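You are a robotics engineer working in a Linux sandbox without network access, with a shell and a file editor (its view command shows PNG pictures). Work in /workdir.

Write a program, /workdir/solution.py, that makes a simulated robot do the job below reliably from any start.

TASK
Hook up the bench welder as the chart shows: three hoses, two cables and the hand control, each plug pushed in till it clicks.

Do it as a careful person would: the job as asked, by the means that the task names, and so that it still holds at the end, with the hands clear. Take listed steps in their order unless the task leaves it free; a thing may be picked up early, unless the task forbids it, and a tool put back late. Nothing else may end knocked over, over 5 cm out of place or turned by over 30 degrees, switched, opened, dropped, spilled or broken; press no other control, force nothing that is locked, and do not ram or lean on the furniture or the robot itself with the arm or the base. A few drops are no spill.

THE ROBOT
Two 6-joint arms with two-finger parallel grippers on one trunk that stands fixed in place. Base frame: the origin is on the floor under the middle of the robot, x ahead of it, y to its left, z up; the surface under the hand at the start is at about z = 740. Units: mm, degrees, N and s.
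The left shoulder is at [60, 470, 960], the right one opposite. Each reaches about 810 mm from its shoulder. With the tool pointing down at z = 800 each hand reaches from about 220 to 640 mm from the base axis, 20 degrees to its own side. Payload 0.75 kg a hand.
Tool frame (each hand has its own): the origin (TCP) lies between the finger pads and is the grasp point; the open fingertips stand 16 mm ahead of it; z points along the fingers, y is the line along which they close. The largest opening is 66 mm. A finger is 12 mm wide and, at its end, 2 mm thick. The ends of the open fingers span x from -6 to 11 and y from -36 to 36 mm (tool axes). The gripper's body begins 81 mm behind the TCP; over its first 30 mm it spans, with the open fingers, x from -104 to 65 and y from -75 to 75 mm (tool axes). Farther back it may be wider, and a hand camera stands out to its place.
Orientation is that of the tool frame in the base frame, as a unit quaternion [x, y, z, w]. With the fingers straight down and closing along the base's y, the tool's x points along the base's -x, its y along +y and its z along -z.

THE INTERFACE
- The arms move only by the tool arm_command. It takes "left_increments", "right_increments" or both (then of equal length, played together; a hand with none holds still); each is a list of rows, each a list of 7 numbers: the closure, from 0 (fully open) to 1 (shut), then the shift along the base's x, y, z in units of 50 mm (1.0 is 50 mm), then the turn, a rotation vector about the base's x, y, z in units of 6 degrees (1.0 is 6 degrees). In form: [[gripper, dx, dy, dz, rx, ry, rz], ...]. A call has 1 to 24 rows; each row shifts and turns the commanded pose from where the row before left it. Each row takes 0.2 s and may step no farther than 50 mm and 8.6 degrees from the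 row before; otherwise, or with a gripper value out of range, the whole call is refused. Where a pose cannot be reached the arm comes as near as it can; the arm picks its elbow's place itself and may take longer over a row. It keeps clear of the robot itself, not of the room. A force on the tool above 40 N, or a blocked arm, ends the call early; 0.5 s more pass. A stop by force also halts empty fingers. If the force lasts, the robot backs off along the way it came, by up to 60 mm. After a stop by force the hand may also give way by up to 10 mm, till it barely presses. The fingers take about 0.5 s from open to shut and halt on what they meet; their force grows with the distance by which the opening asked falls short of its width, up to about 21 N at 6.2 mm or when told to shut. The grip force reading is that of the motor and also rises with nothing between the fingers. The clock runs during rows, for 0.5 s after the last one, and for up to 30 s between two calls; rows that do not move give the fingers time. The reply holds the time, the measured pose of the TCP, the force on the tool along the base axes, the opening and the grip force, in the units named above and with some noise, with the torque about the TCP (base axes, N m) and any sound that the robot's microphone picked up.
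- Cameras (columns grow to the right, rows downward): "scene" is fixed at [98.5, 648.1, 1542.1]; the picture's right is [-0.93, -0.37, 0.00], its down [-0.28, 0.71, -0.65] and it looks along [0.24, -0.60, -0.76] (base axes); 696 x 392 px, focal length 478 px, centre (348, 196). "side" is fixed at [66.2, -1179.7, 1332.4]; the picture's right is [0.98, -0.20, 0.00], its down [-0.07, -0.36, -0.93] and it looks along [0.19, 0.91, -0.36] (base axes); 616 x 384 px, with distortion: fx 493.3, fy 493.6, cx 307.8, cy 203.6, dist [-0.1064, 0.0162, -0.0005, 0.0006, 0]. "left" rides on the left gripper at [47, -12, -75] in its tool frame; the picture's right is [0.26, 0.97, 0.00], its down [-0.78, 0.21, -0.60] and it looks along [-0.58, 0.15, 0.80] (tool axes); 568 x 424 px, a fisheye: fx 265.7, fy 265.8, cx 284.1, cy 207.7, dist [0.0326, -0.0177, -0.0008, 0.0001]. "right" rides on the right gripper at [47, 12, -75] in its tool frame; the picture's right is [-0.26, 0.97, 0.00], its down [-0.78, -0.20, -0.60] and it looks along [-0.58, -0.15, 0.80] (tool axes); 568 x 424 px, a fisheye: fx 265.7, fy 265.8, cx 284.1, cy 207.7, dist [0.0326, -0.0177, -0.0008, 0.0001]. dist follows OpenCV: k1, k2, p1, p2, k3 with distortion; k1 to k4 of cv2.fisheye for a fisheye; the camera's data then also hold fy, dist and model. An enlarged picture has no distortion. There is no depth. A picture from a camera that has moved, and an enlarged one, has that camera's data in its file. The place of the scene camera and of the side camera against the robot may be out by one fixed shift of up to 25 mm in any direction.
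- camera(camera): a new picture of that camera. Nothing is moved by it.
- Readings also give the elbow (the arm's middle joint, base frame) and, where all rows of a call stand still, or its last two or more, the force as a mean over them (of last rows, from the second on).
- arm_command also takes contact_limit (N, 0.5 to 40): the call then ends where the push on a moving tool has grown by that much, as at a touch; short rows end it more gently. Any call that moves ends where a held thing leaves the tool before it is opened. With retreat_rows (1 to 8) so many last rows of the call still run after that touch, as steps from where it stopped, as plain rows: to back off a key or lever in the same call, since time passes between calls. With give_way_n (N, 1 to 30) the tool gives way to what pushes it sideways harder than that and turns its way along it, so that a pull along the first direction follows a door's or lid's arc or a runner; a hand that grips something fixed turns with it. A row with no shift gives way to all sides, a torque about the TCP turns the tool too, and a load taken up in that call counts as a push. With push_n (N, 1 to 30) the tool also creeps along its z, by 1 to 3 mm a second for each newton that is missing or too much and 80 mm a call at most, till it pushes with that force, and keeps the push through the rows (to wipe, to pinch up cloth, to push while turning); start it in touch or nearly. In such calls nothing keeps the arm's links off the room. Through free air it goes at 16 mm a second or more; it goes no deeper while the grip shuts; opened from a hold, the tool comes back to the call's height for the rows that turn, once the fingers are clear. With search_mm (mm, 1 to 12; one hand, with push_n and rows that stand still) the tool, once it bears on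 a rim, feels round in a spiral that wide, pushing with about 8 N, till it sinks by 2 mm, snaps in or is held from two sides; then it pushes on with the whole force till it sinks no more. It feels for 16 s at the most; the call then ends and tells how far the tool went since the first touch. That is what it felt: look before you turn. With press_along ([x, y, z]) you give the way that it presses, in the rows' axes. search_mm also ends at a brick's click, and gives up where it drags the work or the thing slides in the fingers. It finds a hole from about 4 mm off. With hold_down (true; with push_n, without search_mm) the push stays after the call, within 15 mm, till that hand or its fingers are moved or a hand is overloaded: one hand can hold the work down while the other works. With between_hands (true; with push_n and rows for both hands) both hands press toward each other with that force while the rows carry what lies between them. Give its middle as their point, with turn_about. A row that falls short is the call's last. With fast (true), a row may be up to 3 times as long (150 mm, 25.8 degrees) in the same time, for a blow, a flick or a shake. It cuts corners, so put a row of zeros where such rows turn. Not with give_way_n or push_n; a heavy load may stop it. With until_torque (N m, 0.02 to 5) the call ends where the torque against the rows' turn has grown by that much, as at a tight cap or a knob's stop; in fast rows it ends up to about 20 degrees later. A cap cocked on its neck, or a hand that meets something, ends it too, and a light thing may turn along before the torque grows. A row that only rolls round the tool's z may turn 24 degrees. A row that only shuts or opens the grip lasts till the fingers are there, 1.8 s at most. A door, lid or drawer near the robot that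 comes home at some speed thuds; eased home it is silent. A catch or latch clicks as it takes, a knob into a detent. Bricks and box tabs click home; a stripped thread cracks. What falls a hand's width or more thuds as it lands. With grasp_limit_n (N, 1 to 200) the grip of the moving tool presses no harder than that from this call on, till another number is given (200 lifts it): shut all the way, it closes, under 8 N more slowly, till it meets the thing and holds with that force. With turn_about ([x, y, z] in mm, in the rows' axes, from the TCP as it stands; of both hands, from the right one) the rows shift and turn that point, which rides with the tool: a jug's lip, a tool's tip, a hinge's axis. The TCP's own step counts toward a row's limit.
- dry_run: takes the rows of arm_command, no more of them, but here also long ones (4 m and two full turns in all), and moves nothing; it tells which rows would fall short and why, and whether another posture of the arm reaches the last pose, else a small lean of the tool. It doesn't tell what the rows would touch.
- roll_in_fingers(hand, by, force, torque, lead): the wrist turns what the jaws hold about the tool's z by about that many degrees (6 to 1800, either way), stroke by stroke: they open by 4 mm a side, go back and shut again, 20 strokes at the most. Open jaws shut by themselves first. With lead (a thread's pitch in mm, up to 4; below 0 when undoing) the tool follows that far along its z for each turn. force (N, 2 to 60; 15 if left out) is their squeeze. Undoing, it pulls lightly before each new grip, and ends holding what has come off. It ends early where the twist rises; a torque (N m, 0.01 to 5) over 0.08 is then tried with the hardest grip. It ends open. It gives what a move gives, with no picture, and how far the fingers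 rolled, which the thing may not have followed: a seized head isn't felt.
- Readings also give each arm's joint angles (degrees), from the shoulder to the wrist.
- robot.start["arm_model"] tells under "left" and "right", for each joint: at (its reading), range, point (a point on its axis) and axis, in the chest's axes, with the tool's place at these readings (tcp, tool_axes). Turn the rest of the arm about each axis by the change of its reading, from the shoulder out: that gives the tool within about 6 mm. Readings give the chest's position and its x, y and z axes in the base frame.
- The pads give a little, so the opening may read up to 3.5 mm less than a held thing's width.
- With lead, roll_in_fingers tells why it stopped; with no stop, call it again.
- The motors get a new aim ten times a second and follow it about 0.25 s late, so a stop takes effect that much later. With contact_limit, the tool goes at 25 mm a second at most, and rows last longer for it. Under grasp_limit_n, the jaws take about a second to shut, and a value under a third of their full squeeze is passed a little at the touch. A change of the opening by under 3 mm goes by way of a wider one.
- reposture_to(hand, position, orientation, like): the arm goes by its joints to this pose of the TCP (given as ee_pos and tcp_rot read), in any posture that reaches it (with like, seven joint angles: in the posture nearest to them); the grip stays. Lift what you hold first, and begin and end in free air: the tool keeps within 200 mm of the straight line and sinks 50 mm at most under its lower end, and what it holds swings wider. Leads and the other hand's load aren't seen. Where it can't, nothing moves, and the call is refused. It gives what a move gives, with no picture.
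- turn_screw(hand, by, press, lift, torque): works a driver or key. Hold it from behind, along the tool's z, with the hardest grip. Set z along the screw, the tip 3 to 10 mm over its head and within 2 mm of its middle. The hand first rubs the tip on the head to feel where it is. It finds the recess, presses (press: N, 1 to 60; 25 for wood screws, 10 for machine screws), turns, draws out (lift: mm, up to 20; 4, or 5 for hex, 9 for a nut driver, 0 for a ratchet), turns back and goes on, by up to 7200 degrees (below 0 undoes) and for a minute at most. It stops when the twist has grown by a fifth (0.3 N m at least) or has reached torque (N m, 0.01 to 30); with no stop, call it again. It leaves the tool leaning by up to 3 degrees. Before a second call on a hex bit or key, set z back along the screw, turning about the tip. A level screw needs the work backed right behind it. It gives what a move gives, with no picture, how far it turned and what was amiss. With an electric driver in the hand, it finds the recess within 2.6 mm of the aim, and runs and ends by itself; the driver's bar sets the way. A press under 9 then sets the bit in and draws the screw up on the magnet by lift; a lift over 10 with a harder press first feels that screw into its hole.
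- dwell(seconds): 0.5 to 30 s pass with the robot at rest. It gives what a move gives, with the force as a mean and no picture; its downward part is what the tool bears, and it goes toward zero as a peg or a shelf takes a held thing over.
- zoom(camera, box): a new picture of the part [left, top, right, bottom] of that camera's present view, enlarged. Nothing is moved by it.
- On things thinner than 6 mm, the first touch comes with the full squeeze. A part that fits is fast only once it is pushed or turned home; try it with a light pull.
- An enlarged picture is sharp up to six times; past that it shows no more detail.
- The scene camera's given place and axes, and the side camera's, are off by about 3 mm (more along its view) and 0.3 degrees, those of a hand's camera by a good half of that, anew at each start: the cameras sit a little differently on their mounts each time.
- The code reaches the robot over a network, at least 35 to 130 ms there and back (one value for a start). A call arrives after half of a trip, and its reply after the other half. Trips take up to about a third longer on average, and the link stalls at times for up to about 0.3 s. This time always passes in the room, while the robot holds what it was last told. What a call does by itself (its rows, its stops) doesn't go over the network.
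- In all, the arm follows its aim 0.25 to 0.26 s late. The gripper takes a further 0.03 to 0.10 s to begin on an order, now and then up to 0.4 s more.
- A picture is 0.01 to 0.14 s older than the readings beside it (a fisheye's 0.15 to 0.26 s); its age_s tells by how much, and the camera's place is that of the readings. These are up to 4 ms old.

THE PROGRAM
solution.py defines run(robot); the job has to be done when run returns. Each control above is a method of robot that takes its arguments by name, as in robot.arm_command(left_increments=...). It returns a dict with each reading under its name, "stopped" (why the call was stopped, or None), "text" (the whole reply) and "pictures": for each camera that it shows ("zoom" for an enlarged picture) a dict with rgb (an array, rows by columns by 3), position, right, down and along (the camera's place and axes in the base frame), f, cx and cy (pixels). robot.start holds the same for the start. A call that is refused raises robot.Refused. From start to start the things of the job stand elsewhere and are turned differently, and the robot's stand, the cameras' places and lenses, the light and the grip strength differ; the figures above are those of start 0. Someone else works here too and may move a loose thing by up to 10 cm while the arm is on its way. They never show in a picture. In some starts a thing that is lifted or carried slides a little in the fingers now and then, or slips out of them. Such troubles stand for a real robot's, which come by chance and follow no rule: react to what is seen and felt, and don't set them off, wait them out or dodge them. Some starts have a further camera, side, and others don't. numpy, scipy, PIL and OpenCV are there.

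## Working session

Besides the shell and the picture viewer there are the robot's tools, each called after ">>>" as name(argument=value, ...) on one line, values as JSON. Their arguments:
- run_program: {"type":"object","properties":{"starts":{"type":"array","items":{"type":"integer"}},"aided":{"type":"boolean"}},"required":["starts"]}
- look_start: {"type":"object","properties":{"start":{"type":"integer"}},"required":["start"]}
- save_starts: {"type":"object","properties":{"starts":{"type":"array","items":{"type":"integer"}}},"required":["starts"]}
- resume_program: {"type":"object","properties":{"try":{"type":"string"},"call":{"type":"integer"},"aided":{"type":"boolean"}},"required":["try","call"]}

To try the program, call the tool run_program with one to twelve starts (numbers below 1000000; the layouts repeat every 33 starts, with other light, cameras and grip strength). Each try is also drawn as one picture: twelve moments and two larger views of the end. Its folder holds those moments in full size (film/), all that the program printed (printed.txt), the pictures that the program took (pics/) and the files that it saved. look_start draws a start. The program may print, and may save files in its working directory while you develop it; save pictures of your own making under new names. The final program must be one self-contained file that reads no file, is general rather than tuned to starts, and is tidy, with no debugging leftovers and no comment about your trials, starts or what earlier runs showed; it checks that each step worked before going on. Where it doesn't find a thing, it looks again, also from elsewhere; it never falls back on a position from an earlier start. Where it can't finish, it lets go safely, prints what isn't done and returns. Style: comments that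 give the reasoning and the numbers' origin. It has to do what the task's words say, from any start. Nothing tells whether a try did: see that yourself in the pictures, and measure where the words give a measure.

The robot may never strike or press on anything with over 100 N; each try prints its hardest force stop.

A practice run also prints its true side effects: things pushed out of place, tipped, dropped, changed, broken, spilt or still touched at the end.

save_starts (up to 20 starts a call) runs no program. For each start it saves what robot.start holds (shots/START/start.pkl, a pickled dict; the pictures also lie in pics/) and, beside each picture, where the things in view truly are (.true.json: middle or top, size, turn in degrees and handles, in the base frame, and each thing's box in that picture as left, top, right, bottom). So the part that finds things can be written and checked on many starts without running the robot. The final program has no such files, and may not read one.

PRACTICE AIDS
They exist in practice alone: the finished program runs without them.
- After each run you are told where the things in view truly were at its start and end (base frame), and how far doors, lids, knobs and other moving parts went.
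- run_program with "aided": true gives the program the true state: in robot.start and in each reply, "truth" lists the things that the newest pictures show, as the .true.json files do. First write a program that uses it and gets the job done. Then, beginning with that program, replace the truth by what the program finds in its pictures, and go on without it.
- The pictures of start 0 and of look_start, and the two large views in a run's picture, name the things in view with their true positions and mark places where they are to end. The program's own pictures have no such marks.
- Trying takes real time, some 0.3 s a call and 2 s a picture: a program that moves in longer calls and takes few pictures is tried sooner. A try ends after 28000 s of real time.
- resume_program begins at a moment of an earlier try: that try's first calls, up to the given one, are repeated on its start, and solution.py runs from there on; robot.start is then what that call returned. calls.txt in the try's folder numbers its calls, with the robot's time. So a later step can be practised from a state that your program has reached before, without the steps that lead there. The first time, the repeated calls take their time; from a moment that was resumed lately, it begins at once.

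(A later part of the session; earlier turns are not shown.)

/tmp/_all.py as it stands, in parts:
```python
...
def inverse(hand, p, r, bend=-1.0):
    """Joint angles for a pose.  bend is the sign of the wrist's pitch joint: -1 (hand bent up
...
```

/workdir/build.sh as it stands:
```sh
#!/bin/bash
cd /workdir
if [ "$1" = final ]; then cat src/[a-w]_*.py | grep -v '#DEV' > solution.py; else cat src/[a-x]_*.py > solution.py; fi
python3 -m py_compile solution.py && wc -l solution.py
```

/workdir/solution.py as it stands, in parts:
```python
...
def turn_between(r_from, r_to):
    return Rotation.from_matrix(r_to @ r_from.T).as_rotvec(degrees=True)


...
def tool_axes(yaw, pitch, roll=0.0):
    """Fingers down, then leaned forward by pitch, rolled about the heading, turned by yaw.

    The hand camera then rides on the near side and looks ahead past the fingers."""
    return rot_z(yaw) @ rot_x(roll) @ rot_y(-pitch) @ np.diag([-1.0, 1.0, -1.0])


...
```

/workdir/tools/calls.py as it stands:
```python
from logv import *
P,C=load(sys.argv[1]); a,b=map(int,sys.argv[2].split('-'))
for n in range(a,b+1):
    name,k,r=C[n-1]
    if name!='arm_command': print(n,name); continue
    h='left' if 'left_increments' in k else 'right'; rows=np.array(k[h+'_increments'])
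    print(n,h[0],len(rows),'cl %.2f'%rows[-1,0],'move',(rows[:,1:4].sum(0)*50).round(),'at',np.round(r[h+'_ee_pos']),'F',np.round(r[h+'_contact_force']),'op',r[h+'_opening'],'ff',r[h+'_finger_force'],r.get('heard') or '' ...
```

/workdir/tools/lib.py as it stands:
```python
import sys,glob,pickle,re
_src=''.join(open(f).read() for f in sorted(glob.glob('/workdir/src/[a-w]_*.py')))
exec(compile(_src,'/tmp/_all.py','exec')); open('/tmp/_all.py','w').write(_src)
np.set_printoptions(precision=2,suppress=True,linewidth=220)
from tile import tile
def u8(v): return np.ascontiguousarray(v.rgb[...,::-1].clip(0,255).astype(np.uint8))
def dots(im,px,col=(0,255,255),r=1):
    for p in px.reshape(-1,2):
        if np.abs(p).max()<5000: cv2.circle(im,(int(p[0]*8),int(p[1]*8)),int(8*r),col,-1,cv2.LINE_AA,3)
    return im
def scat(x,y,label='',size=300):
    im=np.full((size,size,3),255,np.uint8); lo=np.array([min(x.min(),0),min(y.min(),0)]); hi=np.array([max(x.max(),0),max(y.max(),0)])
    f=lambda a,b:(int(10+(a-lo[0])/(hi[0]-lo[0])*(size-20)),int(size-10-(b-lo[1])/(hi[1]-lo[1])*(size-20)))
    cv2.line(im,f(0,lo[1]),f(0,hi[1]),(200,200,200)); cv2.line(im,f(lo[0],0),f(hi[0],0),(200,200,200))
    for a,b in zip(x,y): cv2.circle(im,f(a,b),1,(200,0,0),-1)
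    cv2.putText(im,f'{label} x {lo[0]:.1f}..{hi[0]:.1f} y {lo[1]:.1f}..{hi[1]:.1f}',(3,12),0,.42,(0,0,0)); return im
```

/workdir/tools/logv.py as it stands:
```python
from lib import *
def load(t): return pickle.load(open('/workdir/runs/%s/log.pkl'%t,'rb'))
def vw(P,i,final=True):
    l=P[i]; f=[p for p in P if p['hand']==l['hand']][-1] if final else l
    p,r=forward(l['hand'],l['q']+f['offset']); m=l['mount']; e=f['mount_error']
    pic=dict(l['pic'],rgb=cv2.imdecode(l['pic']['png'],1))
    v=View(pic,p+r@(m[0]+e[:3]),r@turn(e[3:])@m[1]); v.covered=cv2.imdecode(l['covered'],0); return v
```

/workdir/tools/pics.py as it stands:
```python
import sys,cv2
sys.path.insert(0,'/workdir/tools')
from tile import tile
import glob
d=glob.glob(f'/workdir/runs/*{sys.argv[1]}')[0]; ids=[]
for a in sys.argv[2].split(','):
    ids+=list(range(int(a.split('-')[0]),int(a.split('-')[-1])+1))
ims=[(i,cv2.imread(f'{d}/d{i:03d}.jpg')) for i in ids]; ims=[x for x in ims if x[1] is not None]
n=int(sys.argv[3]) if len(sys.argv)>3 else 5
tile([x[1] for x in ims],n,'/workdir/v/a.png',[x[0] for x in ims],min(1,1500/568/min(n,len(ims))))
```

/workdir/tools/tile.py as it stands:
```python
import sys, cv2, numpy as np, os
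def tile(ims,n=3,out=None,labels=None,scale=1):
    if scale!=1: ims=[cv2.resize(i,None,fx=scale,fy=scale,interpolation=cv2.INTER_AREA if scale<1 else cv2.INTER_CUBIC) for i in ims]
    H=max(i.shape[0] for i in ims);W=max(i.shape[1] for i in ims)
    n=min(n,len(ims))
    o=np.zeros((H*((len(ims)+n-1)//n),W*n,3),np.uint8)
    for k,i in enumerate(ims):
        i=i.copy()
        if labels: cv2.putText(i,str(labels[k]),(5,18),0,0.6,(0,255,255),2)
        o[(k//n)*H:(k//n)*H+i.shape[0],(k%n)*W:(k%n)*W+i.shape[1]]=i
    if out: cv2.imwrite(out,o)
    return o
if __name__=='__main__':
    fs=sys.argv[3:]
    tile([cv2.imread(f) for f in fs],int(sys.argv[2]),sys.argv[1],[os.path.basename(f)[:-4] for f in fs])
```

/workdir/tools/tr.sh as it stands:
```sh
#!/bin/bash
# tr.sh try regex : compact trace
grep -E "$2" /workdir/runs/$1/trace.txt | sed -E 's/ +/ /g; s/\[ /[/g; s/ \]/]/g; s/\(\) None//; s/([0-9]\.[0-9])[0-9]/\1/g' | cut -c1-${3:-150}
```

>>> run_program(starts=[55,12,47,4,7,9])

```text
start 55: the program ran to its end; ended at 1215 s after 668 calls; force stops 0; side effects: none; picture: runs/031_start55/film.png
truly, at the start (base frame, mm): blue hose middle [311.0, 319.0, 748.0]; blue plug middle [378.0, 394.0, 748.0], turned -81.0 degrees; blue plug middle [402.0, 279.0, 749.0], turned -74.0 degrees; red hose middle [326.0, 331.0, 746.0]; red plug middle [425.0, 463.0, 748.0], turned -90.0 degrees; red plug middle [459.0, 214.0, 748.0], turned -85.0 degrees; green hose middle [371.0, -20.0, 744.0]; green plug middle [431.0, 55.0, 747.0], turned -75.0 degrees; green plug middle [460.0, -55.0, 747.0], turned -75.0 degrees; black cable middle [259.0, 80.0, 744.0]; black plug middle [407.0, 152.0, 751.0], turned -108.0 degrees; black plug middle [334.0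, -67.0, 751.0], turned -108.0 degrees; yellow cable middle [315.0, -331.0, 745.0]; yellow plug middle [348.0, -229.0, 751.0], turned -58.0 degrees; yellow plug middle [421.0, -346.0, 751.0], turned -58.0 degrees; grey lead middle [326.0, -139.0, 745.0]
truly, at the end (base frame, mm): blue hose middle [415.0, 323.0, 792.0]; blue plug middle [483.0, 387.0, 795.0], turned -90.0 degrees; blue plug middle [507.0, 265.0, 795.0], turned -90.0 degrees; red hose middle [395.0, 336.0, 785.0]; red plug middle [473.0, 484.0, 751.0], turned -90.0 degrees; red plug middle [507.0, 205.0, 795.0], turned -89.0 degrees; green hose middle [435.0, 31.0, 790.0]; green plug middle [508.0, 85.0, 795.0], turned -90.0 degrees; green plug middle [518.0, -22.0, 795.0], turned -92.0 degrees; black cable middle [389.0, 34.0, 779.0]; black plug middle [504.0, 145.0, 795.0], turned -90.0 degrees; black plug middle [511.0, -80.0, 795.0], turned -93.0 degrees; yellow cable middle [423.0, -265.0, 789.0]; yellow plug middle [505.0, -196.0, 795.0], turned -92.0 degrees; yellow plug middle [503.0, -340.0, 795.0], turned -90.0 degrees; grey lead middle [386.0, -157.0, 769.0]
Not done: the red plug is not in the water cooler's RETURN socket: the plug was not found.

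start 12: the program ran to its end; ended at 829 s after 476 calls; force stops 0; side effects: none; picture: runs/031_start12/film.png
truly, at the start (base frame, mm): blue hose middle [290.0, 357.0, 748.0]; blue plug middle [365.0, 423.0, 748.0], turned -87.0 degrees; blue plug middle [376.0, 313.0, 749.0], turned -77.0 degrees; red hose middle [300.0, 369.0, 747.0]; red plug middle [403.0, 497.0, 748.0], turned -92.0 degrees; red plug middle [428.0, 247.0, 748.0], turned -86.0 degrees; green hose middle [338.0, 68.0, 744.0]; green plug middle [403.0, 139.0, 747.0], turned -79.0 degrees; green plug middle [424.0, 28.0, 747.0], turned -79.0 degrees; black cable middle [243.0, 85.0, 744.0]; black plug middle [369.0, 191.0, 751.0], turned -94.0 degrees; black plug middle [351.0, -40.0, 751.0], turned -94.0 degrees; yellow cable middle [258.0, -258.0, 746.0]; yellow plug middle [293.0, -186.0, 751.0], turned -68.0 degrees; yellow plug middle [346.0, -312.0, 751.0], turned -67.0 degrees; grey lead middle [257.0, -111.0, 745.0]
truly, at the end (base frame, mm): blue hose middle [372.0, 380.0, 790.0]; blue plug middle [445.0, 448.0, 795.0], turned -91.0 degrees; blue plug middle [457.0, 315.0, 795.0], turned -91.0 degrees; red hose middle [350.0, 398.0, 791.0]; red plug middle [446.0, 510.0, 795.0], turned -91.0 degrees; red plug middle [457.0, 255.0, 795.0], turned -89.0 degrees; green hose middle [381.0, 79.0, 791.0]; green plug middle [458.0, 135.0, 795.0], turned -90.0 degrees; green plug middle [458.0, 22.0, 795.0], turned -90.0 degrees; black cable middle [336.0, 80.0, 779.0]; black plug middle [453.0, 195.0, 795.0], turned -90.0 degrees; black plug middle [453.0, -36.0, 795.0], turned -90.0 degrees; yellow cable middle [393.0, -206.0, 789.0]; yellow plug middle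 [453.0, -152.0, 795.0], turned -90.0 degrees; yellow plug middle [453.0, -290.0, 795.0], turned -90.0 degrees; grey lead middle [334.0, -124.0, 768.0]
All eleven plugs have clicked and are still in.

start 47: the program ran to its end; ended at 999 s after 530 calls; force stops 0; side effects: none; picture: runs/031_start47/film.png
truly, at the start (base frame, mm): blue hose middle [345.0, 208.0, 746.0]; blue plug middle [431.0, 267.0, 748.0], turned -93.0 degrees; blue plug middle [419.0, 141.0, 748.0], turned -91.0 degrees; red hose middle [358.0, 208.0, 744.0]; red plug middle [470.0, 339.0, 748.0], turned -85.0 degrees; red plug middle [484.0, 89.0, 748.0], turned -89.0 degrees; green hose middle [285.0, -37.0, 747.0]; green plug middle [376.0, -7.0, 748.0], turned -108.0 degrees; green plug middle [342.0, -113.0, 747.0], turned -107.0 degrees; black cable middle [330.0, -72.0, 747.0]; black plug middle [455.0, 34.0, 751.0], turned -95.0 degrees; black plug middle [438.0, -197.0, 751.0], turned -95.0 degrees; yellow cable middle [339.0, -355.0, 745.0]; yellow plug middle [441.0, -322.0, 751.0], turned -112.0 degrees; yellow plug middle [389.0, -450.0, 751.0], turned -112.0 degrees; grey lead middle [319.0, -266.0, 745.0]
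truly, at the end (base frame, mm): blue hose middle [427.0, 230.0, 790.0]; blue plug middle [507.0, 295.0, 795.0], turned -90.0 degrees; blue plug middle [506.0, 165.0, 795.0], turned -90.0 degrees; red hose middle [392.0, 231.0, 774.0]; red plug middle [507.0, 357.0, 795.0], turned -90.0 degrees; red plug middle [507.0, 105.0, 795.0], turned -90.0 degrees; green hose middle [431.0, -71.0, 788.0]; green plug middle [507.0, -15.0, 794.0], turned -90.0 degrees; green plug middle [508.0, -128.0, 795.0], turned -89.0 degrees; black cable middle [387.0, -70.0, 778.0]; black plug middle [503.0, 45.0, 795.0], turned -90.0 degrees; black plug middle [503.0, -186.0, 794.0], turned -90.0 degrees; yellow cable middle [421.0, -370.0, 788.0]; yellow plug middle [503.0, -302.0, 795.0], turned -91.0 degrees; yellow plug middle [503.0, -440.0, 795.0], turned -90.0 degrees; grey lead middle [385.0, -274.0, 768.0]
All eleven plugs have clicked and are still in.

start 4: the program ran to its end; ended at 694 s after 416 calls; force stops 0; side effects: none; picture: runs/031_start4/film.png
truly, at the start (base frame, mm): blue hose middle [390.0, 214.0, 744.0]; blue plug middle [478.0, 269.0, 748.0], turned -97.0 degrees; blue plug middle [461.0, 140.0, 748.0], turned -97.0 degrees; red hose middle [388.0, 204.0, 744.0]; red plug middle [483.0, 348.0, 748.0], turned -80.0 degrees; red plug middle [525.0, 100.0, 748.0], turned -80.0 degrees; green hose middle [388.0, -79.0, 744.0]; green plug middle [451.0, -7.0, 747.0], turned -78.0 degrees; green plug middle [475.0, -117.0, 747.0], turned -78.0 degrees; black cable middle [333.0, -30.0, 744.0]; black plug middle [475.0, 53.0, 751.0], turned -104.0 degrees; black plug middle [418.0, -171.0, 751.0], turned -104.0 degrees; yellow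 cable middle [362.0, -420.0, 745.0]; yellow plug middle [412.0, -325.0, 751.0], turned -68.0 degrees; yellow plug middle [464.0, -453.0, 751.0], turned -68.0 degrees; grey lead middle [367.0, -249.0, 745.0]
truly, at the end (base frame, mm): blue hose middle [495.0, 229.0, 792.0]; blue plug middle [593.0, 286.0, 795.0], turned -85.0 degrees; blue plug middle [557.0, 165.0, 795.0], turned -90.0 degrees; red hose middle [455.0, 227.0, 772.0]; red plug middle [586.0, 348.0, 795.0], turned -84.0 degrees; red plug middle [557.0, 105.0, 795.0], turned -90.0 degrees; green hose middle [479.0, -71.0, 790.0]; green plug middle [558.0, -15.0, 795.0], turned -90.0 degrees; green plug middle [553.0, -136.0, 795.0], turned -97.0 degrees; black cable middle [431.0, -66.0, 778.0]; black plug middle [553.0, 45.0, 795.0], turned -90.0 degrees; black plug middle [541.0, -193.0, 795.0], turned -97.0 degrees; yellow cable middle [459.0, -373.0, 788.0]; yellow plug middle [527.0, -308.0, 795.0], turned -97.0 degrees; yellow plug middle [553.0, -440.0, 795.0], turned -90.0 degrees; grey lead middle [414.0, -262.0, 768.0]
All eleven plugs have clicked and are still in.

start 7: the program ran to its end; ended at 648 s after 398 calls; force stops 0; side effects: none; picture: runs/031_start7/film.png
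truly, at the start (base frame, mm): blue hose middle [353.0, 258.0, 744.0]; blue plug middle [385.0, 356.0, 748.0], turned -57.0 degrees; blue plug middle [455.0, 247.0, 748.0], turned -57.0 degrees; red hose middle [334.0, 268.0, 744.0]; red plug middle [438.0, 406.0, 748.0], turned -84.0 degrees; red plug middle [465.0, 155.0, 748.0], turned -84.0 degrees; green hose middle [353.0, -48.0, 744.0]; green plug middle [422.0, 19.0, 747.0], turned -83.0 degrees; green plug middle [437.0, -93.0, 747.0], turned -83.0 degrees; black cable middle [274.0, -20.0, 744.0]; black plug middle [394.0, 92.0, 751.0], turned -92.0 degrees; black plug middle [388.0, -139.0, 751.0], turned -92.0 degrees; yellow cable middle [304.0, -316.0, 745.0]; yellow plug middle [375.0, -233.0, 751.0], turned -83.0 degrees; yellow plug middle [392.0, -370.0, 751.0], turned -83.0 degrees; grey lead middle [336.0, -187.0, 745.0]
truly, at the end (base frame, mm): blue hose middle [413.0, 276.0, 790.0]; blue plug middle [477.0, 349.0, 795.0], turned -87.0 degrees; blue plug middle [507.0, 215.0, 795.0], turned -90.0 degrees; red hose middle [374.0, 277.0, 773.0]; red plug middle [472.0, 411.0, 795.0], turned -87.0 degrees; red plug middle [506.0, 155.0, 795.0], turned -90.0 degrees; green hose middle [435.0, -18.0, 790.0]; green plug middle [508.0, 35.0, 795.0], turned -90.0 degrees; green plug middle [518.0, -73.0, 795.0], turned -95.0 degrees; black cable middle [388.0, -13.0, 777.0]; black plug middle [503.0, 95.0, 795.0], turned -91.0 degrees; black plug middle [508.0, -130.0, 794.0], turned -95.0 degrees; yellow cable middle [421.0, -319.0, 788.0]; yellow plug middle [496.0, -246.0, 795.0], turned -95.0 degrees; yellow plug middle [503.0, -390.0, 795.0], turned -90.0 degrees; grey lead middle [381.0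, -200.0, 768.0]
All eleven plugs have clicked and are still in.

start 9: the program ran to its end; ended at 630 s after 391 calls; force stops 0; side effects: none; picture: runs/031_start9/film.png
truly, at the start (base frame, mm): blue hose middle [359.0, 271.0, 744.0]; blue plug middle [424.0, 350.0, 748.0], turned -79.0 degrees; blue plug middle [450.0, 223.0, 748.0], turned -79.0 degrees; red hose middle [313.0, 285.0, 744.0]; red plug middle [416.0, 423.0, 748.0], turned -84.0 degrees; red plug middle [444.0, 173.0, 748.0], turned -84.0 degrees; green hose middle [362.0, -42.0, 744.0]; green plug middle [397.0, 48.0, 747.0], turned -57.0 degrees; green plug middle [458.0, -47.0, 747.0], turned -57.0 degrees; black cable middle [303.0, 10.0, 744.0]; black plug middle [428.0, 116.0, 751.0], turned -94.0 degrees; black plug middle [411.0, -114.0, 751.0], turned -94.0 degrees; yellow cable middle [307.0, -279.0, 745.0]; yellow plug middle [408.0, -248.0, 751.0], turned -116.0 degrees; yellow plug middle [349.0, -373.0, 751.0], turned -115.0 degrees; grey lead middle [345.0, -171.0, 745.0]
truly, at the end (base frame, mm): blue hose middle [415.0, 275.0, 791.0]; blue plug middle [481.0, 344.0, 795.0], turned -89.0 degrees; blue plug middle [507.0, 215.0, 795.0], turned -90.0 degrees; red hose middle [377.0, 276.0, 773.0]; red plug middle [478.0, 406.0, 795.0], turned -88.0 degrees; red plug middle [508.0, 155.0, 795.0], turned -90.0 degrees; green hose middle [428.0, -18.0, 791.0]; green plug middle [508.0, 35.0, 795.0], turned -90.0 degrees; green plug middle [503.0, -74.0, 795.0], turned -91.0 degrees; black cable middle [383.0, -15.0, 776.0]; black plug middle [503.0, 95.0, 795.0], turned -90.0 degrees; black plug middle [497.0, -132.0, 794.0], turned -91.0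 degrees; yellow cable middle [422.0, -320.0, 788.0]; yellow plug middle [494.0, -248.0, 795.0], turned -91.0 degrees; yellow plug middle [503.0, -390.0, 795.0], turned -90.0 degrees; grey lead middle [373.0, -191.0, 768.0]
All eleven plugs have clicked and are still in.
```

```bash
cd /workdir; for s in 12 47 4 7 9; do echo == $s; tools/tr.sh 031_start$s 'SETBACK|OVER|OPEN|try [1-9]' 140; done; tools/tr.sh 031_start55 '=== red|SETBACK|plug red' 140 | head -50
```

```text
== 12
c121 p34 SETBACK the plug was not found
c154 p40 ===== red RETURN try 1 [447.2 512.1 795.]
c156 p41 inspect red RETURN [-7.3 -0.2 -1.1] 0.1 hole [0.3 -0.2 0.0] empty True OPEN
c169 p44 SETBACK the plug lies badly in the fingers
c176 p44 ===== red RETURN try 2 [447.2 512.1 795.]
c179 p45 inspect red RETURN [-7.4 -0.1 -1.1] 0.1 hole [-0.1 -0.3 -0.0] empty True OPEN
c343 p73 SETBACK the arm was stopped
c345 p73 SETBACK in recovery the arm was stopped
c350 p73 SETBACK in recovery the arm was stopped
c353 p73 SETBACK in recovery the arm was stopped
c356 p73 SETBACK in recovery the arm was stopped
c391 p79 ===== yellow PLUS try 1 [464.2 -148.9 795.]
c393 p80 inspect yellow PLUS [-7.4 0.0 -3.5] 0.0 hole [-0.5 -0.1 -0.2] empty True OPEN
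== 47
c202 p43 SETBACK the fingers do not hold the plug
c205 p43 ===== green GAS try 1 [514.1 -133.6 795.]
c208 p44 inspect green GAS [-6.6 0.1 -1.5] 0.1 hole [-1.0 -0.7 -1.5] empty True OPEN
c219 p46 SETBACK the fingers came down on something
c222 p46 SETBACK in recovery the arm was stopped
c225 p46 ===== green GAS try 2 [514.1 -133.6 795.]
c228 p47 inspect green GAS [-6.2 0.0 -1.7] 0.1 hole [-1.1 -0.7 -1.7] empty True OPEN
c241 p50 SETBACK the plug lies badly in the fingers
c248 p50 ===== green GAS try 3 [514.1 -133.6 795.]
c251 p51 inspect green GAS [-6.2 -0.1 -1.6] 0.2 hole [-1.0 -0.6 -1.7] empty True OPEN
c294 p59 SETBACK the fingers came down on something
c299 p60 SETBACK the plug lies out of reach
c302 p60 ===== black POWER try 1 [516.4 39.0 795.]
c304 p61 inspect black POWER [-11.2 0.0 -2.6] 0.1 hole [-2.1 -0.6 -1.3] empty True OPEN
c319 p65 SETBACK the fingers do not hold the plug
c322 p65 ===== black MINUS try 1 [513.5 -191.6 795.]
c325 p66 inspect black MINUS [-13.1 0.0 -1.2] 0.1 hole [-0.7 -0.8 -1.6] empty True OPEN
c360 p74 ===== black POWER try 2 [516.4 39.0 795.]
c362 p75 inspect black POWER [-7.9 -0.5 -3.1] 0.1 hole [-2.0 -0.6 -1.1] empty True OPEN
c375 p77 SETBACK the fingers came down on something
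c382 p77 ===== black POWER try 3 [516.4 39.0 795.]
c385 p78 inspect black POWER [-9.3 0.8 -2.1] 0.1 hole [-0.3 1.8 -1.0] empty True OPEN
== 4
== 7
== 9
c32 p12 plug red 0 [433.0 464.7 747.2] 0.0 0.9 score 1.3 support 0.6 ok
c62 p17 plug red 0 [482.1 483.9 746.8] -49.8 -0.4 score 0.8 support 0.4 
c89 p21 ===== red RETURN try 0 [488.9 451.8 795.]
c91 p22 plug red 13 [482.8 484.9 747.2] -3.7 -12.1 score 0.7 support 0.5 
c93 p23 plug red 0 [502.1 176.2 746.7] 4.9 0.7 score 1.2 support 0.6 ok
c93 p23 plug red 13 [499.7 176.3 748.2] 4.5 -0.0 score 1.1 support 0.6 
c93 p23 plug red 26 [470.7 174.6 749.7] -2.6 -27.1 score 0.9 support 0.4 
c93 p23 plug red 26 [555.2 519.4 752.9] 43.7 -21.2 score 0.8 support 0.2 
c99 p26 SETBACK the plug was not found
c99 p26 ===== red HOT try 0 [515.3 207.9 795.]
c102 p27 plug red 0 [502.2 175.9 747.3] 5.0 1.6 score 1.4 support 0.6 ok
c102 p27 plug red 13 [499.9 175.7 749.1] 4.9 0.3 score 1.2 support 0.6 
c102 p27 plug red 26 [501.8 175.9 746.7] 2.1 -33.6 score 0.9 support 0.4 
c104 p28 plug red 13 [482.0 486.2 746.0] -2.0 -14.8 score 0.7 support 0.5 
c106 p29 plug red 0 [503.4 176.9 745.2] 4.2 0.9 score 0.9 support 0.5 
c106 p29 plug red 0 [475.8 485.3 747.8] -52.1 1.2 score 0.8 support 0.1 
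c106 p29 plug red 13 [477.6 485.9 747.8] 2.8 -12.7 score 0.8 support 0.3 
c106 p29 plug red 13 [488.6 176.1 744.2] 1.4 -12.1 score 0.8 support 0.4 
c106 p29 plug red 26 [486.9 178.1 751.4] 21.7 -24.0 score 0.7 support 0.3 
c108 p30 plug red 0 [501.7 176.6 747.0] 5.0 0.5 score 1.2 support 0.6 ok
c108 p30 plug red 13 [500.8 176.5 747.5] 4.6 0.1 score 1.1 support 0.5 
c108 p30 plug red 26 [476.4 175.0 748.2] -1.4 -23.8 score 0.9 support 0.5 
c108 p30 plug red 26 [557.3 518.5 751.6] 41.6 -21.9 score 0.8 support 0.1 
c110 p31 plug red 13 [483.3 171.4 744.2] -15.5 -17.5 score 1.0 support 0.5 
c110 p31 plug red 26 [470.8 181.5 755.4] -20.4 -23.3 score 0.7 support 0.5 
c138 p35 ===== red RETURN try 1 [488.9 451.8 795.]
c146 p39 plug red 13 [483.1 486.1 746.7] -4.8 -13.3 score 0.7 support 0.5 
c165 p47 SETBACK the plug was not found
c165 p47 ===== red RETURN try 2 [488.9 451.8 795.]
c169 p49 plug red 13 [490.5 489.9 744.7] -4.5 -13.1 score 0.7 support 0.4 
c173 p51 plug red 13 [492.2 490.4 744.1] -1.4 -12.3 score 0.7 support 0.5 
c175 p52 plug red 13 [492.3 485.5 746.0] -3.8 -12.3 score 0.7 support 0.5 
c191 p59 SETBACK the plug was not found
c191 p59 ===== red RETURN try 3 [488.9 451.8 795.]
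c208 p67 plug red 13 [482.6 489.6 745.1] -4.9 -14.9 score 0.8 support 0.5 
c218 p71 SETBACK the plug was not found
c459 p119 ===== red RETURN try 4 [488.9 451.8 795.]
c463 p121 plug red 13 [483.0 486.0 747.0] -5.2 -13.0 score 0.7 support 0.5 
c467 p123 plug red 13 [483.4 485.7 747.7] -5.4 -12.0 score 0.7 support 0.5 
c486 p131 SETBACK the plug was not found
c486 p131 ===== red RETURN try 5 [488.9 451.8 795.]
c496 p136 plug red 13 [493.6 485.1 745.6] -3.1 -11.3 score 0.7 support 0.5 
c507 p141 plug red 26 [469.9 485.7 752.9] -20.8 -20.0 score 0.7 support 0.4 
c512 p143 SETBACK the plug was not found
c512 p143 ===== red RETURN try 6 [488.9 451.8 795.]
c529 p151 plug red 13 [483.2 488.1 746.6] -7.3 -12.5 score 0.8 support 0.4 
c539 p155 SETBACK the plug was not found
c563 p166 ===== red RETURN try 7 [488.9 451.8 795.]
c567 p168 plug red 13 [483.8 486.4 746.5] -5.0 -13.4 score 0.7 support 0.5 
c571 p170 plug red 13 [482.5 486.0 747.5] -4.5 -13.3 score 0.7 support 0.6 
```

```bash
cd /workdir/tools; python3 - <<'E'
from logv import *
for t in ['031_start12','031_start47','031_start55','031_start4','031_start7','031_start9']:
    P,C=load(t); k=0
    for i,(n,kw,r) in enumerate(C):
        ks=[a for a in r if 'reach' in a]
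        if ks and k<6: k+=1; h=ks[0].split()[0]; print(t,i+1,h,r[ks[0]][:90], r[h+'_joint angles'],np.round(r[h+'_ee_pos']))
E
python3 calls.py 031_start12 335-362; cd ..; tools/tr.sh 031_start12 'c3[3-6][0-9] ' 150
```

```text
031_start12 343 right row 2 (row 2: the arm would meet the robot's body; short by 9.0 mm and 0.0 degrees) [67.6, 26.2, 0.0, 141.2, 56.3, -36.1, -18.6] [ 284. -184.  767.]
031_start12 345 right row 2 (row 2: the arm would meet the robot's body; short by 5.0 mm and 0.0 degrees) [67.9, 25.3, 0.0, 141.4, 56.3, -36.0, -18.6] [ 283. -181.  772.]
031_start12 350 right row 2 (row 2: the arm would meet the robot's body; short by 9.0 mm and 0.0 degrees) [69.8, 22.8, 0.0, 142.4, 55.5, -38.9, -15.2] [ 280. -171.  791.]
031_start12 353 right row 1 (row 1: the arm would meet the robot's body; short by 6.0 mm and 0.0 degrees) [69.7, 20.8, 0.0, 142.8, 55.5, -38.7, -15.6] [ 281. -169.  802.]
031_start12 356 right row 1 (row 1: the arm would meet the robot's body; short by 6.0 mm and 0.0 degrees) [70.2, 19.3, 0.0, 142.8, 56.6, -39.3, -16.3] [ 282. -166.  812.]
335 r 11 cl 0.15 move [-30. -31. -68.] at [ 278. -182.  801.] F [-3. -5.  4.] op 56.4 ff 0.0  
336 zoom
337 r 4 cl 0.46 move [0. 0. 0.] at [ 278. -182.  801.] F [-2. -5.  3.] op 35.6 ff 0.1  
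338 r 4 cl 0.46 move [  5.  -0. -21.] at [ 283. -182.  780.] F [-3. -5.  5.] op 35.6 ff 0.0  
339 r 3 cl 0.46 move [  1.  -0. -12.] at [ 284. -182.  769.] F [-3. -4.  6.] op 35.6 ff 0.1  
340 r 3 cl 0.46 move [-0. -0. -8.] at [ 284. -184.  761.] F [-2. -5.  6.] op 35.6 ff 0.1  
341 r 2 cl 0.46 move [-1. -1.  3.] at [ 284. -184.  761.] F [-1. -1. -6.] op 35.6 ff 0.0  
342 r 4 cl 1.00 move [0. 0. 0.] at [ 284. -183.  761.] F [ 1.  1. -1.] op 20.7 ff 21.0  
343 r 5 cl 1.00 move [-12.  -6.  30.] at [ 284. -184.  767.] F [  2.   5. -10.] op 20.7 ff 21.0  
344 r 2 cl 1.00 move [4. 5. 5.] at [ 284. -182.  770.] F [ 1.  1. -7.] op 20.7 ff 21.2  
345 r 7 cl 1.00 move [-28. -10.   6.] at [ 283. -181.  772.] F [ 4.  6. -9.] op 20.7 ff 21.5  
346 r 2 cl 1.00 move [4. 5. 5.] at [ 284. -178.  775.] F [ 1.  2. -7.] op 20.7 ff 21.1  
347 r 3 cl 1.00 move [ 2.  4. -9.] at [ 286. -174.  772.] F [-2. -5.  4.] op 20.7 ff 21.4  
348 r 2 cl 1.00 move [ 2.  3. 10.] at [ 288. -171.  776.] F [ 1.  2. -8.] op 20.7 ff 21.1  
349 r 4 cl 0.49 move [0. 0. 0.] at [ 288. -171.  778.] F [ 1.  1. -9.] op 33.8 ff 0.1  
350 r 5 cl 0.49 move [-29. -13.  39.] at [ 280. -171.  791.] F [ 3.  5. -8.] op 33.8 ff 0.0  
351 r 2 cl 0.49 move [4. 5. 5.] at [ 283. -169.  796.] F [ 0.  3. -5.] op 33.8 ff 0.0  
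352 r 4 cl 0.29 move [0. 0. 0.] at [ 283. -169.  796.] F [-0.  3. -6.] op 47.0 ff 0.0  
353 r 5 cl 0.29 move [-29. -14.  38.] at [ 281. -169.  802.] F [ 2.  6. -9.] op 47.0 ff 0.0  
354 r 2 cl 0.29 move [4. 5. 6.] at [ 282. -166.  806.] F [ 0.  2. -7.] op 47.0 ff 0.2  
355 r 4 cl 0.09 move [0. 0. 0.] at [ 283. -167.  807.] F [ 1. -1. -5.] op 60.1 ff 0.0  
356 r 5 cl 0.09 move [-30. -15.  37.] at [ 282. -166.  812.] F [  3.   5. -10.] op 60.1 ff 0.1  
357 r 2 cl 0.09 move [4. 4. 6.] at [ 283. -165.  816.] F [ 0.  1. -6.] op 60.1 ff 0.1  
358 r 4 cl 0.00 move [0. 0. 0.] at [ 283. -163.  817.] F [ 2.  3. -6.] op 65.7 ff 0.1  
359 r 5 cl 0.00 move [-30. -16.  37.] at [ 255. -176.  856.] F [ 3.  7. -6.] op 65.7 ff 0.0  
360 r 9 cl 0.00 move [  30. -128.   11.] at [ 284. -304.  870.] F [ 2.  2. -2.] op 65.7 ff 0.0  
361 zoom
362 r 8 cl 0.00 move [  0. 126.   1.] at [ 283. -181.  869.] F [-2. -5.  0.] op 65.7 ff 0.1  
c332 p71 inspect black MINUS [0.7 -0.0 -0.5] 0.6 hole [-0.1 0.3 0.0] empty False DONE
c332 p71 ===== yellow PLUS try 0 [464.2 -148.9 795.]
c334 p72 plug yellow 0 [357.5 -305.1 749.9] 24.4 0.1 score 1.3 support 0.6 ok
c334 p72 plug yellow 0 [302.6 -178.6 751.2] 21.9 0.1 score 1.1 support 0.5 ok
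c334 p72 plug yellow 13 [302.5 -178.6 751.3] 21.9 -0.0 score 1.2 support 0.5 
c334 p72 plug yellow 26 [357.0 -301.3 749.] -20.4 -27.2 score 1.3 support 0.2 
c334 p72 plug yellow 26 [295.6 -177.9 757.2] 10.5 -18.9 score 1.0 support 0.3 
c334 p72 plug grey 0 [382.4 -75.2 747.4] 3.8 1.7 score 1.3 support 0.5 ok
c334 p72 neighbour [382.4 -75.2 747.4] on top False covered False shadow False
c334 p72 plan 0.0 right 0
c336 p73 close yellow [302.4 -179.4 750.6] 22.0 0.1 support 0.7
c340 p73 touch [0.3 -0.4 -1.5] [-2.1 -5. 6.1]
c342 p73 shut [0.5 0.5 -1.3] [0.3 1.4 -0.6] 20.7 [22.7 -0. -7.9]
c343 p73 SETBACK the arm was stopped
c345 p73 SETBACK in recovery the arm was stopped
c350 p73 SETBACK in recovery the arm was stopped
c353 p73 SETBACK in recovery the arm was stopped
c356 p73 SETBACK in recovery the arm was stopped
c359 p73 ===== yellow WORK try 0 [462.0 -287.4 795.]
c361 p74 plug yellow 0 [356.9 -304.2 750.3] 16.8 0.5 score 1.5 support 0.7 ok
c363 p75 plug yellow 0 [359.0 -305.2 749.4] 17.6 0.7 score 1.5 support 0.6 ok
c363 p75 plug yellow 0 [308.1 -170.9 751.3] 18.4 0.4 score 1.1 support 0.6 ok
c363 p75 plug grey 0 [380.8 -75.7 749.0] 3.8 0.3 score 1.3 support 0.5 ok
c363 p75 plug grey 0 [225.8 -235.0 748.6] 95.1 0.2 score 1.0 support 0.3 
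c363 p75 neighbour [380.8 -75.7 749.0] on top False covered False shadow False
c363 p75 plan 0.0 right 0
c365 p76 close yellow [356.1 -303.9 750.1] 17.0 -0.3 support 0.7
c369 p76 touch [-1.6 1.2 -1.4] [-8.9 -4.1 15.4]
```

```bash
cd /workdir; cat src/[a-b]_*.py > solution.py; cat >> solution.py <<'E'

import pickle
def run(robot):
    out=[]
    r=robot.arm_command(right_increments=[[0.15,0,0,0,0,0,0]])
    hand='right'
    p0=np.array(r[hand+'_ee_pos']); r0=Rotation.from_quat(r[hand+'_tcp_rot']).as_matrix()
    for y,yaw,pitch,z in [(-180,0,42,760),(-180,22,42,760),(-180,-22,42,760),(-180,45,42,760),(-180,0,30,760),(-180,0,18,760),(-180,0,42,790),(-180,0,42,810),(-180,0,42,830),(-180,0,42,850),(-180,0,54,850),(-180,0,54,870),
                          (-350,0,42,760),(-470,0,42,760),(-470,0,42,795),(-470,0,42,850),(-470,0,30,760),(-50,0,42,760),(60,0,42,760),(-550,0,42,760),(-470,22,42,760),(-470,-22,42,760)]:
        p=np.array([390,y,z]); rr=tool_axes(yaw,pitch)
        rows=[[0.15,*map(float,(p-p0)/50),*map(float,turn_between(r0,rr)/6)]]+[[0.15,-7/50,0,0,0,0,0]]*23
        try: d=robot.dry_run(right_increments=rows); t=d['text']
        except robot.Refused as e: t='REF '+str(e); d={}
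        out.append((y,yaw,pitch,z,t,{k:v for k,v in d.items() if k not in('pictures','text')}))
    pickle.dump(out,open('dry.pkl','wb'))
E
```

```text
(no output)
```

>>> resume_program(try="031_start12", call=28)

```text
start 12: the program ran to its end; ended at 53 s after 23 calls; force stops 0; side effects: none; picture: runs/032_start12/film.png
truly, at the start (base frame, mm): blue hose middle [290.0, 357.0, 748.0]; blue plug middle [365.0, 423.0, 748.0], turned -87.0 degrees; blue plug middle [376.0, 313.0, 749.0], turned -77.0 degrees; red hose middle [300.0, 369.0, 747.0]; red plug middle [403.0, 497.0, 748.0], turned -92.0 degrees; red plug middle [428.0, 247.0, 748.0], turned -86.0 degrees; green hose middle [338.0, 68.0, 744.0]; green plug middle [403.0, 139.0, 747.0], turned -79.0 degrees; green plug middle [424.0, 28.0, 747.0], turned -79.0 degrees; black cable middle [243.0, 85.0, 744.0]; black plug middle [369.0, 191.0, 751.0], turned -94.0 degrees; black plug middle [351.0, -40.0, 751.0], turned -94.0 degrees; yellow cable middle [258.0, -258.0, 746.0]; yellow plug middle [293.0, -186.0, 751.0], turned -68.0 degrees; yellow plug middle [346.0, -312.0, 751.0], turned -67.0 degrees; grey lead middle [257.0, -111.0, 745.0]
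truly, at the end (base frame, mm): blue hose middle [290.0, 357.0, 748.0]; blue plug middle [365.0, 423.0, 748.0], turned -87.0 degrees; blue plug middle [376.0, 313.0, 749.0], turned -77.0 degrees; red hose middle [300.0, 369.0, 747.0]; red plug middle [403.0, 497.0, 748.0], turned -92.0 degrees; red plug middle [428.0, 247.0, 748.0], turned -86.0 degrees; green hose middle [338.0, 68.0, 744.0]; green plug middle [403.0, 139.0, 747.0], turned -79.0 degrees; green plug middle [424.0, 28.0, 747.0], turned -79.0 degrees; black cable middle [243.0, 85.0, 744.0]; black plug middle [369.0, 191.0, 751.0], turned -94.0 degrees; black plug middle [351.0, -40.0, 751.0], turned -94.0 degrees; yellow cable middle [258.0, -258.0, 746.0]; yellow plug middle [293.0, -186.0, 751.0], turned -68.0 degrees; yellow plug middle [346.0, -312.0, 751.0], turned -67.0 degrees; grey lead middle [257.0, -111.0, 745.0]
```

```bash
cd /workdir; ./build.sh; python3 - <<'E'
import pickle
o=pickle.load(open('runs/032_start12/dry.pkl','rb'))
print(o[0][4][:900]); print(str(o[0][5])[:600])
E
```

```text
1531 solution.py
right hand would fall short: row 18, 19, 20, 21, 22, 23, 24 (row 18: the arm would meet the robot's body; short by 10.0 mm and 0.0 degrees; no clear posture reaches the last pose from here)
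{'stopped': None, 'right hand would fall short': "row 18, 19, 20, 21, 22, 23, 24 (row 18: the arm would meet the robot's body; short by 10.0 mm and 0.0 degrees; no clear posture reaches the last pose from here)"}
```

```bash
cd /workdir/tools; python3 - <<'E'
from lib import *
o=pickle.load(open('../runs/032_start12/dry.pkl','rb'))
for y,yaw,pitch,z,t,d in o:
    m=re.search(r'\(row (\d+): ([^;]*); short by ([\d.]+)',t)
    if not m: print(y,yaw,pitch,z,t[:80]); continue
    k=int(m[1]); x=390-7*(k-1); R=tool_axes(yaw,pitch); p=np.array([x+7,y,z])
    print(y,yaw,pitch,z,'last ok x',x+7,m[2][:32],m[3],'cam',(p+R@[47,12,-75]).round(),'wrist',(p-199.7*R[:,2]).round(),'q',inverse('right',p,R).round())
E
```

```text
-180 0 42 760 last ok x 278 the arm would meet the robot's b 10.0 cam [ 193. -168.  784.] wrist [ 144. -180.  908.] q [ 74.  30. 130.  97. -40. -30.]
-180 22 42 760 last ok x 278 the arm would meet the robot's b 9.0 cam [ 195. -201.  784.] wrist [ 154. -230.  908.] q [ 69.  27. 140.  60. -34. -17.]
-180 -22 42 760 last ok x 278 the arm would meet the robot's b 7.0 cam [ 204. -137.  784.] wrist [ 154. -130.  908.] q [ 75.  34. 119. 121. -51. -35.]
-180 45 42 760 last ok x 285 the arm would meet the robot's b 6.0 cam [ 216. -232.  784.] wrist [ 191. -274.  908.] q [ 56.  26. 144.  14. -32.  -4.]
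-180 0 30 760 last ok x 278 the arm would meet the robot's b 4.0 cam [ 200. -168.  801.] wrist [ 178. -180.  933.] q [ 68.  26. 129. 113. -30. -52.]
-180 0 18 760 last ok x 264 the arm would meet the robot's b 8.0 cam [ 196. -168.  817.] wrist [ 202. -180.  950.] q [ 64.  24. 127. 142. -27. -82.]
-180 0 42 790 last ok x 278 the arm would meet the robot's b 10.0 cam [ 193. -168.  814.] wrist [ 144. -180.  938.] q [ 74.  24. 131. 103. -41. -38.]
-180 0 42 810 every row is in reach
-180 0 42 830 every row is in reach
-180 0 42 850 every row is in reach
-180 0 54 850 every row is in reach
-180 0 54 870 every row is in reach
-350 0 42 760 last ok x 278 the arm would meet the robot's b 10.0 cam [ 193. -338.  784.] wrist [ 144. -350.  908.] q [ 55.  25. 161.  49. -46.   7.]
-470 0 42 760 last ok x 306 the arm would meet the robot's b 4.0 cam [ 221. -458.  784.] wrist [ 172. -470.  908.] q [  0.  28. 168.  -0. -58.  -0.]
-470 0 42 795 last ok x 278 the arm would meet the robot's b 10.0 cam [ 193. -458.  819.] wrist [ 144. -470.  943.] q [  0.  12. 175.  -0. -49.  -0.]
-470 0 42 850 last ok x 264 the arm would meet the robot's b 10.0 cam [ 179. -458.  874.] wrist [ 130. -470.  998.] q [  0. -28. 176.  -0. -10.  -0.]
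-470 0 30 760 last ok x 278 the arm would meet the robot's b 4.0 cam [ 200. -458.  801.] wrist [ 178. -470.  933.] q [  0.  16. 168.  -0. -34.  -0.]
-50 0 42 760 last ok x 278 the arm would meet the robot's b 10.0 cam [193. -38. 784.] wrist [144. -50. 908.] q [ 79.  42. 100. 118. -48. -54.]
60 0 42 760 last ok x 278 the arm would meet the robot's b 10.0 cam [193.  72. 784.] wrist [144.  60. 908.] q [ 81.  57.  65. 131. -61. -72.]
-550 0 42 760 last ok x 292 the arm would meet the robot's b 5.0 cam [ 207. -538.  784.] wrist [ 158. -550.  908.] q [-39.  26. 165. -33. -51.  -9.]
-470 22 42 760 last ok x 299 the arm would meet the robot's b 5.0 cam [ 216. -491.  784.] wrist [ 175. -520.  908.] q [-24.  26. 165. -38. -51. -11.]
-470 -22 42 760 last ok x 292 the arm would meet the robot's b 6.0 cam [ 218. -427.  784.] wrist [ 168. -420.  908.] q [ 25.  27. 166.  38. -52.  13.]
```

```bash
cd /workdir; tools/tr.sh 031_start47 'c(1[5-9][0-9]|[23][0-9][0-9]) ' 130 | grep -v 'push\|enter\|ring\|fits\|plug .* [0-9] $\|EVENT\|plan' | head -90;  python3 tools/pics.py 031_start47 41-50,56-60,62-65,76 5
```

```text
c155 p33 inspect red HOT [0.1 0.0 -0.0] 0.7 hole [-0.1 1.7 -1.4] empty False DONE
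c155 p33 ===== green GAS try 0 [515.7 -20.9 795.]
c157 p34 plug green 0 [383.9 -12.8 745.2] -18.5 -4.6 score 1.2 support 0.7 ok
c160 p35 plug green 0 [346.0 -120.8 746.0] -17.5 -0.0 score 1.4 support 0.7 ok
c160 p35 plug black 0 [472.4 30.1 747.0] -5.8 0.8 score 1.4 support 0.6 ok
c160 p35 neighbour [472.4 30.1 747.0] on top False covered True shadow False
c160 p35 plug black 0 [449.1 -204.2 747.0] -4.9 -0.1 score 1.4 support 0.8 ok
c160 p35 neighbour [449.1 -204.2 747.0] on top False covered False shadow False
c162 p36 close green [382.1 -16.0 745.3] -17.9 -5.6 support 0.8
c166 p36 touch [0.3 3.2 -1.4] [-1.1 -3.5 4.]
c168 p36 shut [-0.1 4.7 0.2] [-3.8 -11.3 2.3] 13.1 [22.9 -0. -13.2]
c188 p39 inspect green GAS [0.7 0.0 -0.3] 0.8 hole [-1.5 -0.6 -0.9] empty False DONE
c188 p39 ===== green GAS try 0 [514.1 -133.6 795.]
c190 p40 plug green 0 [339.8 -144.3 743.5] -73.1 -1.6 score 1.0 support 0.4 
c190 p40 plug green 13 [336.8 -142.8 745.9] -67.6 -9.4 score 1.0 support 0.3 
c190 p40 plug green 26 [330.6 -138.6 751.4] -39.2 -30.7 score 0.9 support 0.3 
c192 p41 plug green 0 [339.0 -143.9 743.8] -72.4 -3.6 score 1.0 support 0.4 
c192 p41 plug green 13 [336.2 -143.3 746.6] -69.3 -7.5 score 0.9 support 0.3 
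c192 p41 plug green 26 [331.8 -146.1 752.5] -47.3 -19.0 score 1.0 support 0.3 
c194 p42 plug green 0 [338.1 -143.6 745.3] -70.9 -2.5 score 1.2 support 0.4 ok
c194 p42 plug green 13 [336.3 -143.2 748.9] -68.4 -8.8 score 1.2 support 0.4 
c194 p42 plug green 26 [335.9 -141.1 748.2] -62.5 -21.9 score 1.2 support 0.4 
c194 p42 plug black 0 [472.0 -222.1 747.2] -11.7 1.6 score 1.0 support 0.4 ok
c194 p42 neighbour [472.0 -222.1 747.2] on top False covered False shadow False
c194 p42 plug black 0 [467.4 -219.3 747.8] -10.7 -1.3 score 0.8 support 0.6 
c194 p42 plug black 0 [468.5 -220.1 747.2] -10.8 0.1 score 1.2 support 0.7 ok
c194 p42 plug black 0 [519.2 -351.6 751.6] 104.2 1.3 score 0.7 support 0.1 
c194 p42 neighbour [468.5 -220.1 747.2] on top False covered False shadow False
c196 p43 close green [336.5 -144.2 746.5] -70.4 -4.1 support 0.6
c200 p43 touch [0.6 0.3 -0.4] [-4.9 -11.3 4.6]
c202 p43 SETBACK the fingers do not hold the plug
c205 p43 ===== green GAS try 1 [514.1 -133.6 795.]
c208 p44 inspect green GAS [-6.6 0.1 -1.5] 0.1 hole [-1.0 -0.7 -1.5] empty True OPEN
c210 p45 plug green 0 [351.6 -145.6 745.9] -66.8 -3.2 score 1.0 support 0.4 ok
c210 p45 plug green 13 [349.7 -145.7 747.7] -62.7 -6.7 score 1.0 support 0.4 
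c210 p45 plug green 26 [342.4 -145.2 753.4] -28.1 -28.8 score 1.0 support 0.2 
c212 p46 close green [351.4 -148.1 745.2] -64.4 -5.0 support 0.6
c216 p46 touch [0.3 0.2 4.3] [-7.6 -13.2 14.6]
c218 p46 shut [0.5 0.3 5.6] [0.5 2.1 0.2] 13.2 [21.5 -0. -18.9]
c219 p46 SETBACK the fingers came down on something
c221 p46 lay down [351.4 -148.1 745.2] [350.7 -208.1 747.3] [164.0 211.1 223.7]
c222 p46 SETBACK in recovery the arm was stopped
c225 p46 ===== green GAS try 2 [514.1 -133.6 795.]
c228 p47 inspect green GAS [-6.2 0.0 -1.7] 0.1 hole [-1.1 -0.7 -1.7] empty True OPEN
c230 p48 plug green 0 [361.0 -160.1 745.7] -60.2 -0.3 score 1.1 support 0.5 ok
c230 p48 plug green 13 [356.3 -157.8 749.5] -56.6 -4.8 score 1.0 support 0.4 
c230 p48 plug green 26 [355.2 -163.2 752.6] -37.5 -33.5 score 0.9 support 0.3 
c232 p49 close green [360.4 -162.1 745.3] -60.0 -0.5 support 0.7
c236 p49 touch [1.5 0.2 2.2] [-5.1 -6.9 9.1]
c238 p49 shut [2.1 1.1 2.8] [3.3 7.9 -0.4] 13.7 [20.3 -0. -15.6]
c241 p50 SETBACK the plug lies badly in the fingers
c243 p50 lay down [360.4 -162.1 745.3] [376.7 -52.3 747.3] [227.0 232.7 233.2]
c248 p50 ===== green GAS try 3 [514.1 -133.6 795.]
c251 p51 inspect green GAS [-6.2 -0.1 -1.6] 0.2 hole [-1.0 -0.6 -1.7] empty True OPEN
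c253 p52 plug green 0 [408.8 -135.9 746.3] -29.8 1.4 score 1.2 support 0.6 ok
c253 p52 plug green 13 [405.8 -134.3 748.3] -29.6 0.6 score 1.0 support 0.5 
c253 p52 plug green 26 [407.0 -138.5 746.9] -32.7 -27.1 score 0.7 support 0.2 
c255 p53 close green [408.3 -136.6 746.0] -29.2 0.5 support 0.7
c259 p53 touch [0.2 -1.0 -0.6] [-5.3 -7.2 5.1]
c261 p53 shut [0.5 -1.5 -0.2] [-0.2 -0.3 -0.4] 13.2 [26.2 0. -12.2]
c281 p56 inspect green GAS [-0.3 -0.1 0.2] 0.7 hole [-0.8 -0.5 -1.6] empty False DONE
c281 p56 ===== black POWER try 0 [516.4 39.0 795.]
c284 p57 plug black 0 [503.1 35.1 750.2] 67.2 -1.2 score 1.0 support 0.3 
c284 p57 plug black 13 [508.4 24.2 744.9] 45.1 -15.0 score 1.1 support 0.5 ok
c284 p57 plug black 26 [496.7 24.3 753.7] 41.4 -16.1 score 1.1 support 0.4 
c287 p58 plug black 0 [499.5 -171.2 747.1] 37.0 -0.0 score 1.3 support 0.6 ok
c287 p58 plug black 13 [496.3 -171.6 749.3] 35.9 -0.9 score 1.1 support 0.5 
c287 p58 plug black 26 [519.1 -390.8 756.1] -34.2 -25.9 score 1.1 support 0.4 
c287 p58 plug black 26 [494.3 -169.8 752.9] 7.3 -29.5 score 1.0 support 0.4 
c287 p58 plug black 26 [529.3 -69.5 749.4] 14.3 -26.6 score 0.8 support 0.4 
c289 p59 close black [502.5 23.1 745.0] 42.7 -15.6 support 0.6
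c293 p59 touch [0.5 15.5 32.7] [-2.2 4.7 33.3]
c294 p59 SETBACK the fingers came down on something
c297 p59 ===== black MINUS try 0 [513.5 -191.6 795.]
c299 p60 plug black 0 [498.1 -171.1 747.8] 37.3 0.3 score 1.2 support 0.6 ok
c299 p60 plug black 0 [512.6 -351.7 749.7] 109.9 -2.0 score 0.7 support 0.1 
c299 p60 plug black 13 [495.6 -171.4 750.4] 36.0 -0.1 score 1.1 support 0.5 
c299 p60 plug black 13 [515.5 -353.2 749.5] 95.7 -13.7 score 0.7 support 0.2 
c299 p60 plug black 26 [493.4 -169.4 753.9] 8.7 -31.8 score 1.1 support 0.4 
c299 p60 plug black 26 [523.5 -385.6 746.6] -49.9 -24.9 score 1.0 support 0.5 ok
c299 p60 SETBACK the plug lies out of reach
c302 p60 ===== black POWER try 1 [516.4 39.0 795.]
c304 p61 inspect black POWER [-11.2 0.0 -2.6] 0.1 hole [-2.1 -0.6 -1.3] empty True OPEN
c306 p62 plug black 0 [497.3 -170.5 748.3] 37.2 0.0 score 1.2 support 0.6 ok
c306 p62 plug black 26 [518.4 -61.9 755.8] 36.6 -25.2 score 0.8 support 0.5 
c310 p64 plug black 0 [473.7 -21.2 752.7] -149.4 1.2 score 0.8 support 0.2 
c310 p64 plug black 0 [500.9 -174.1 748.0] 31.8 -1.2 score 0.7 support 0.4 
c310 p64 plug black 13 [514.0 -21.6 744.2] -17.3 -19.3 score 0.8 support 0.3 
c310 p64 plug black 13 [497.5 -188.8 748.3] -23.6 -19.3 score 0.8 support 0.2 
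c310 p64 plug black 26 [496.1 -12.4 750.0] -8.5 -23.7 score 1.0 support 0.5 ok
```

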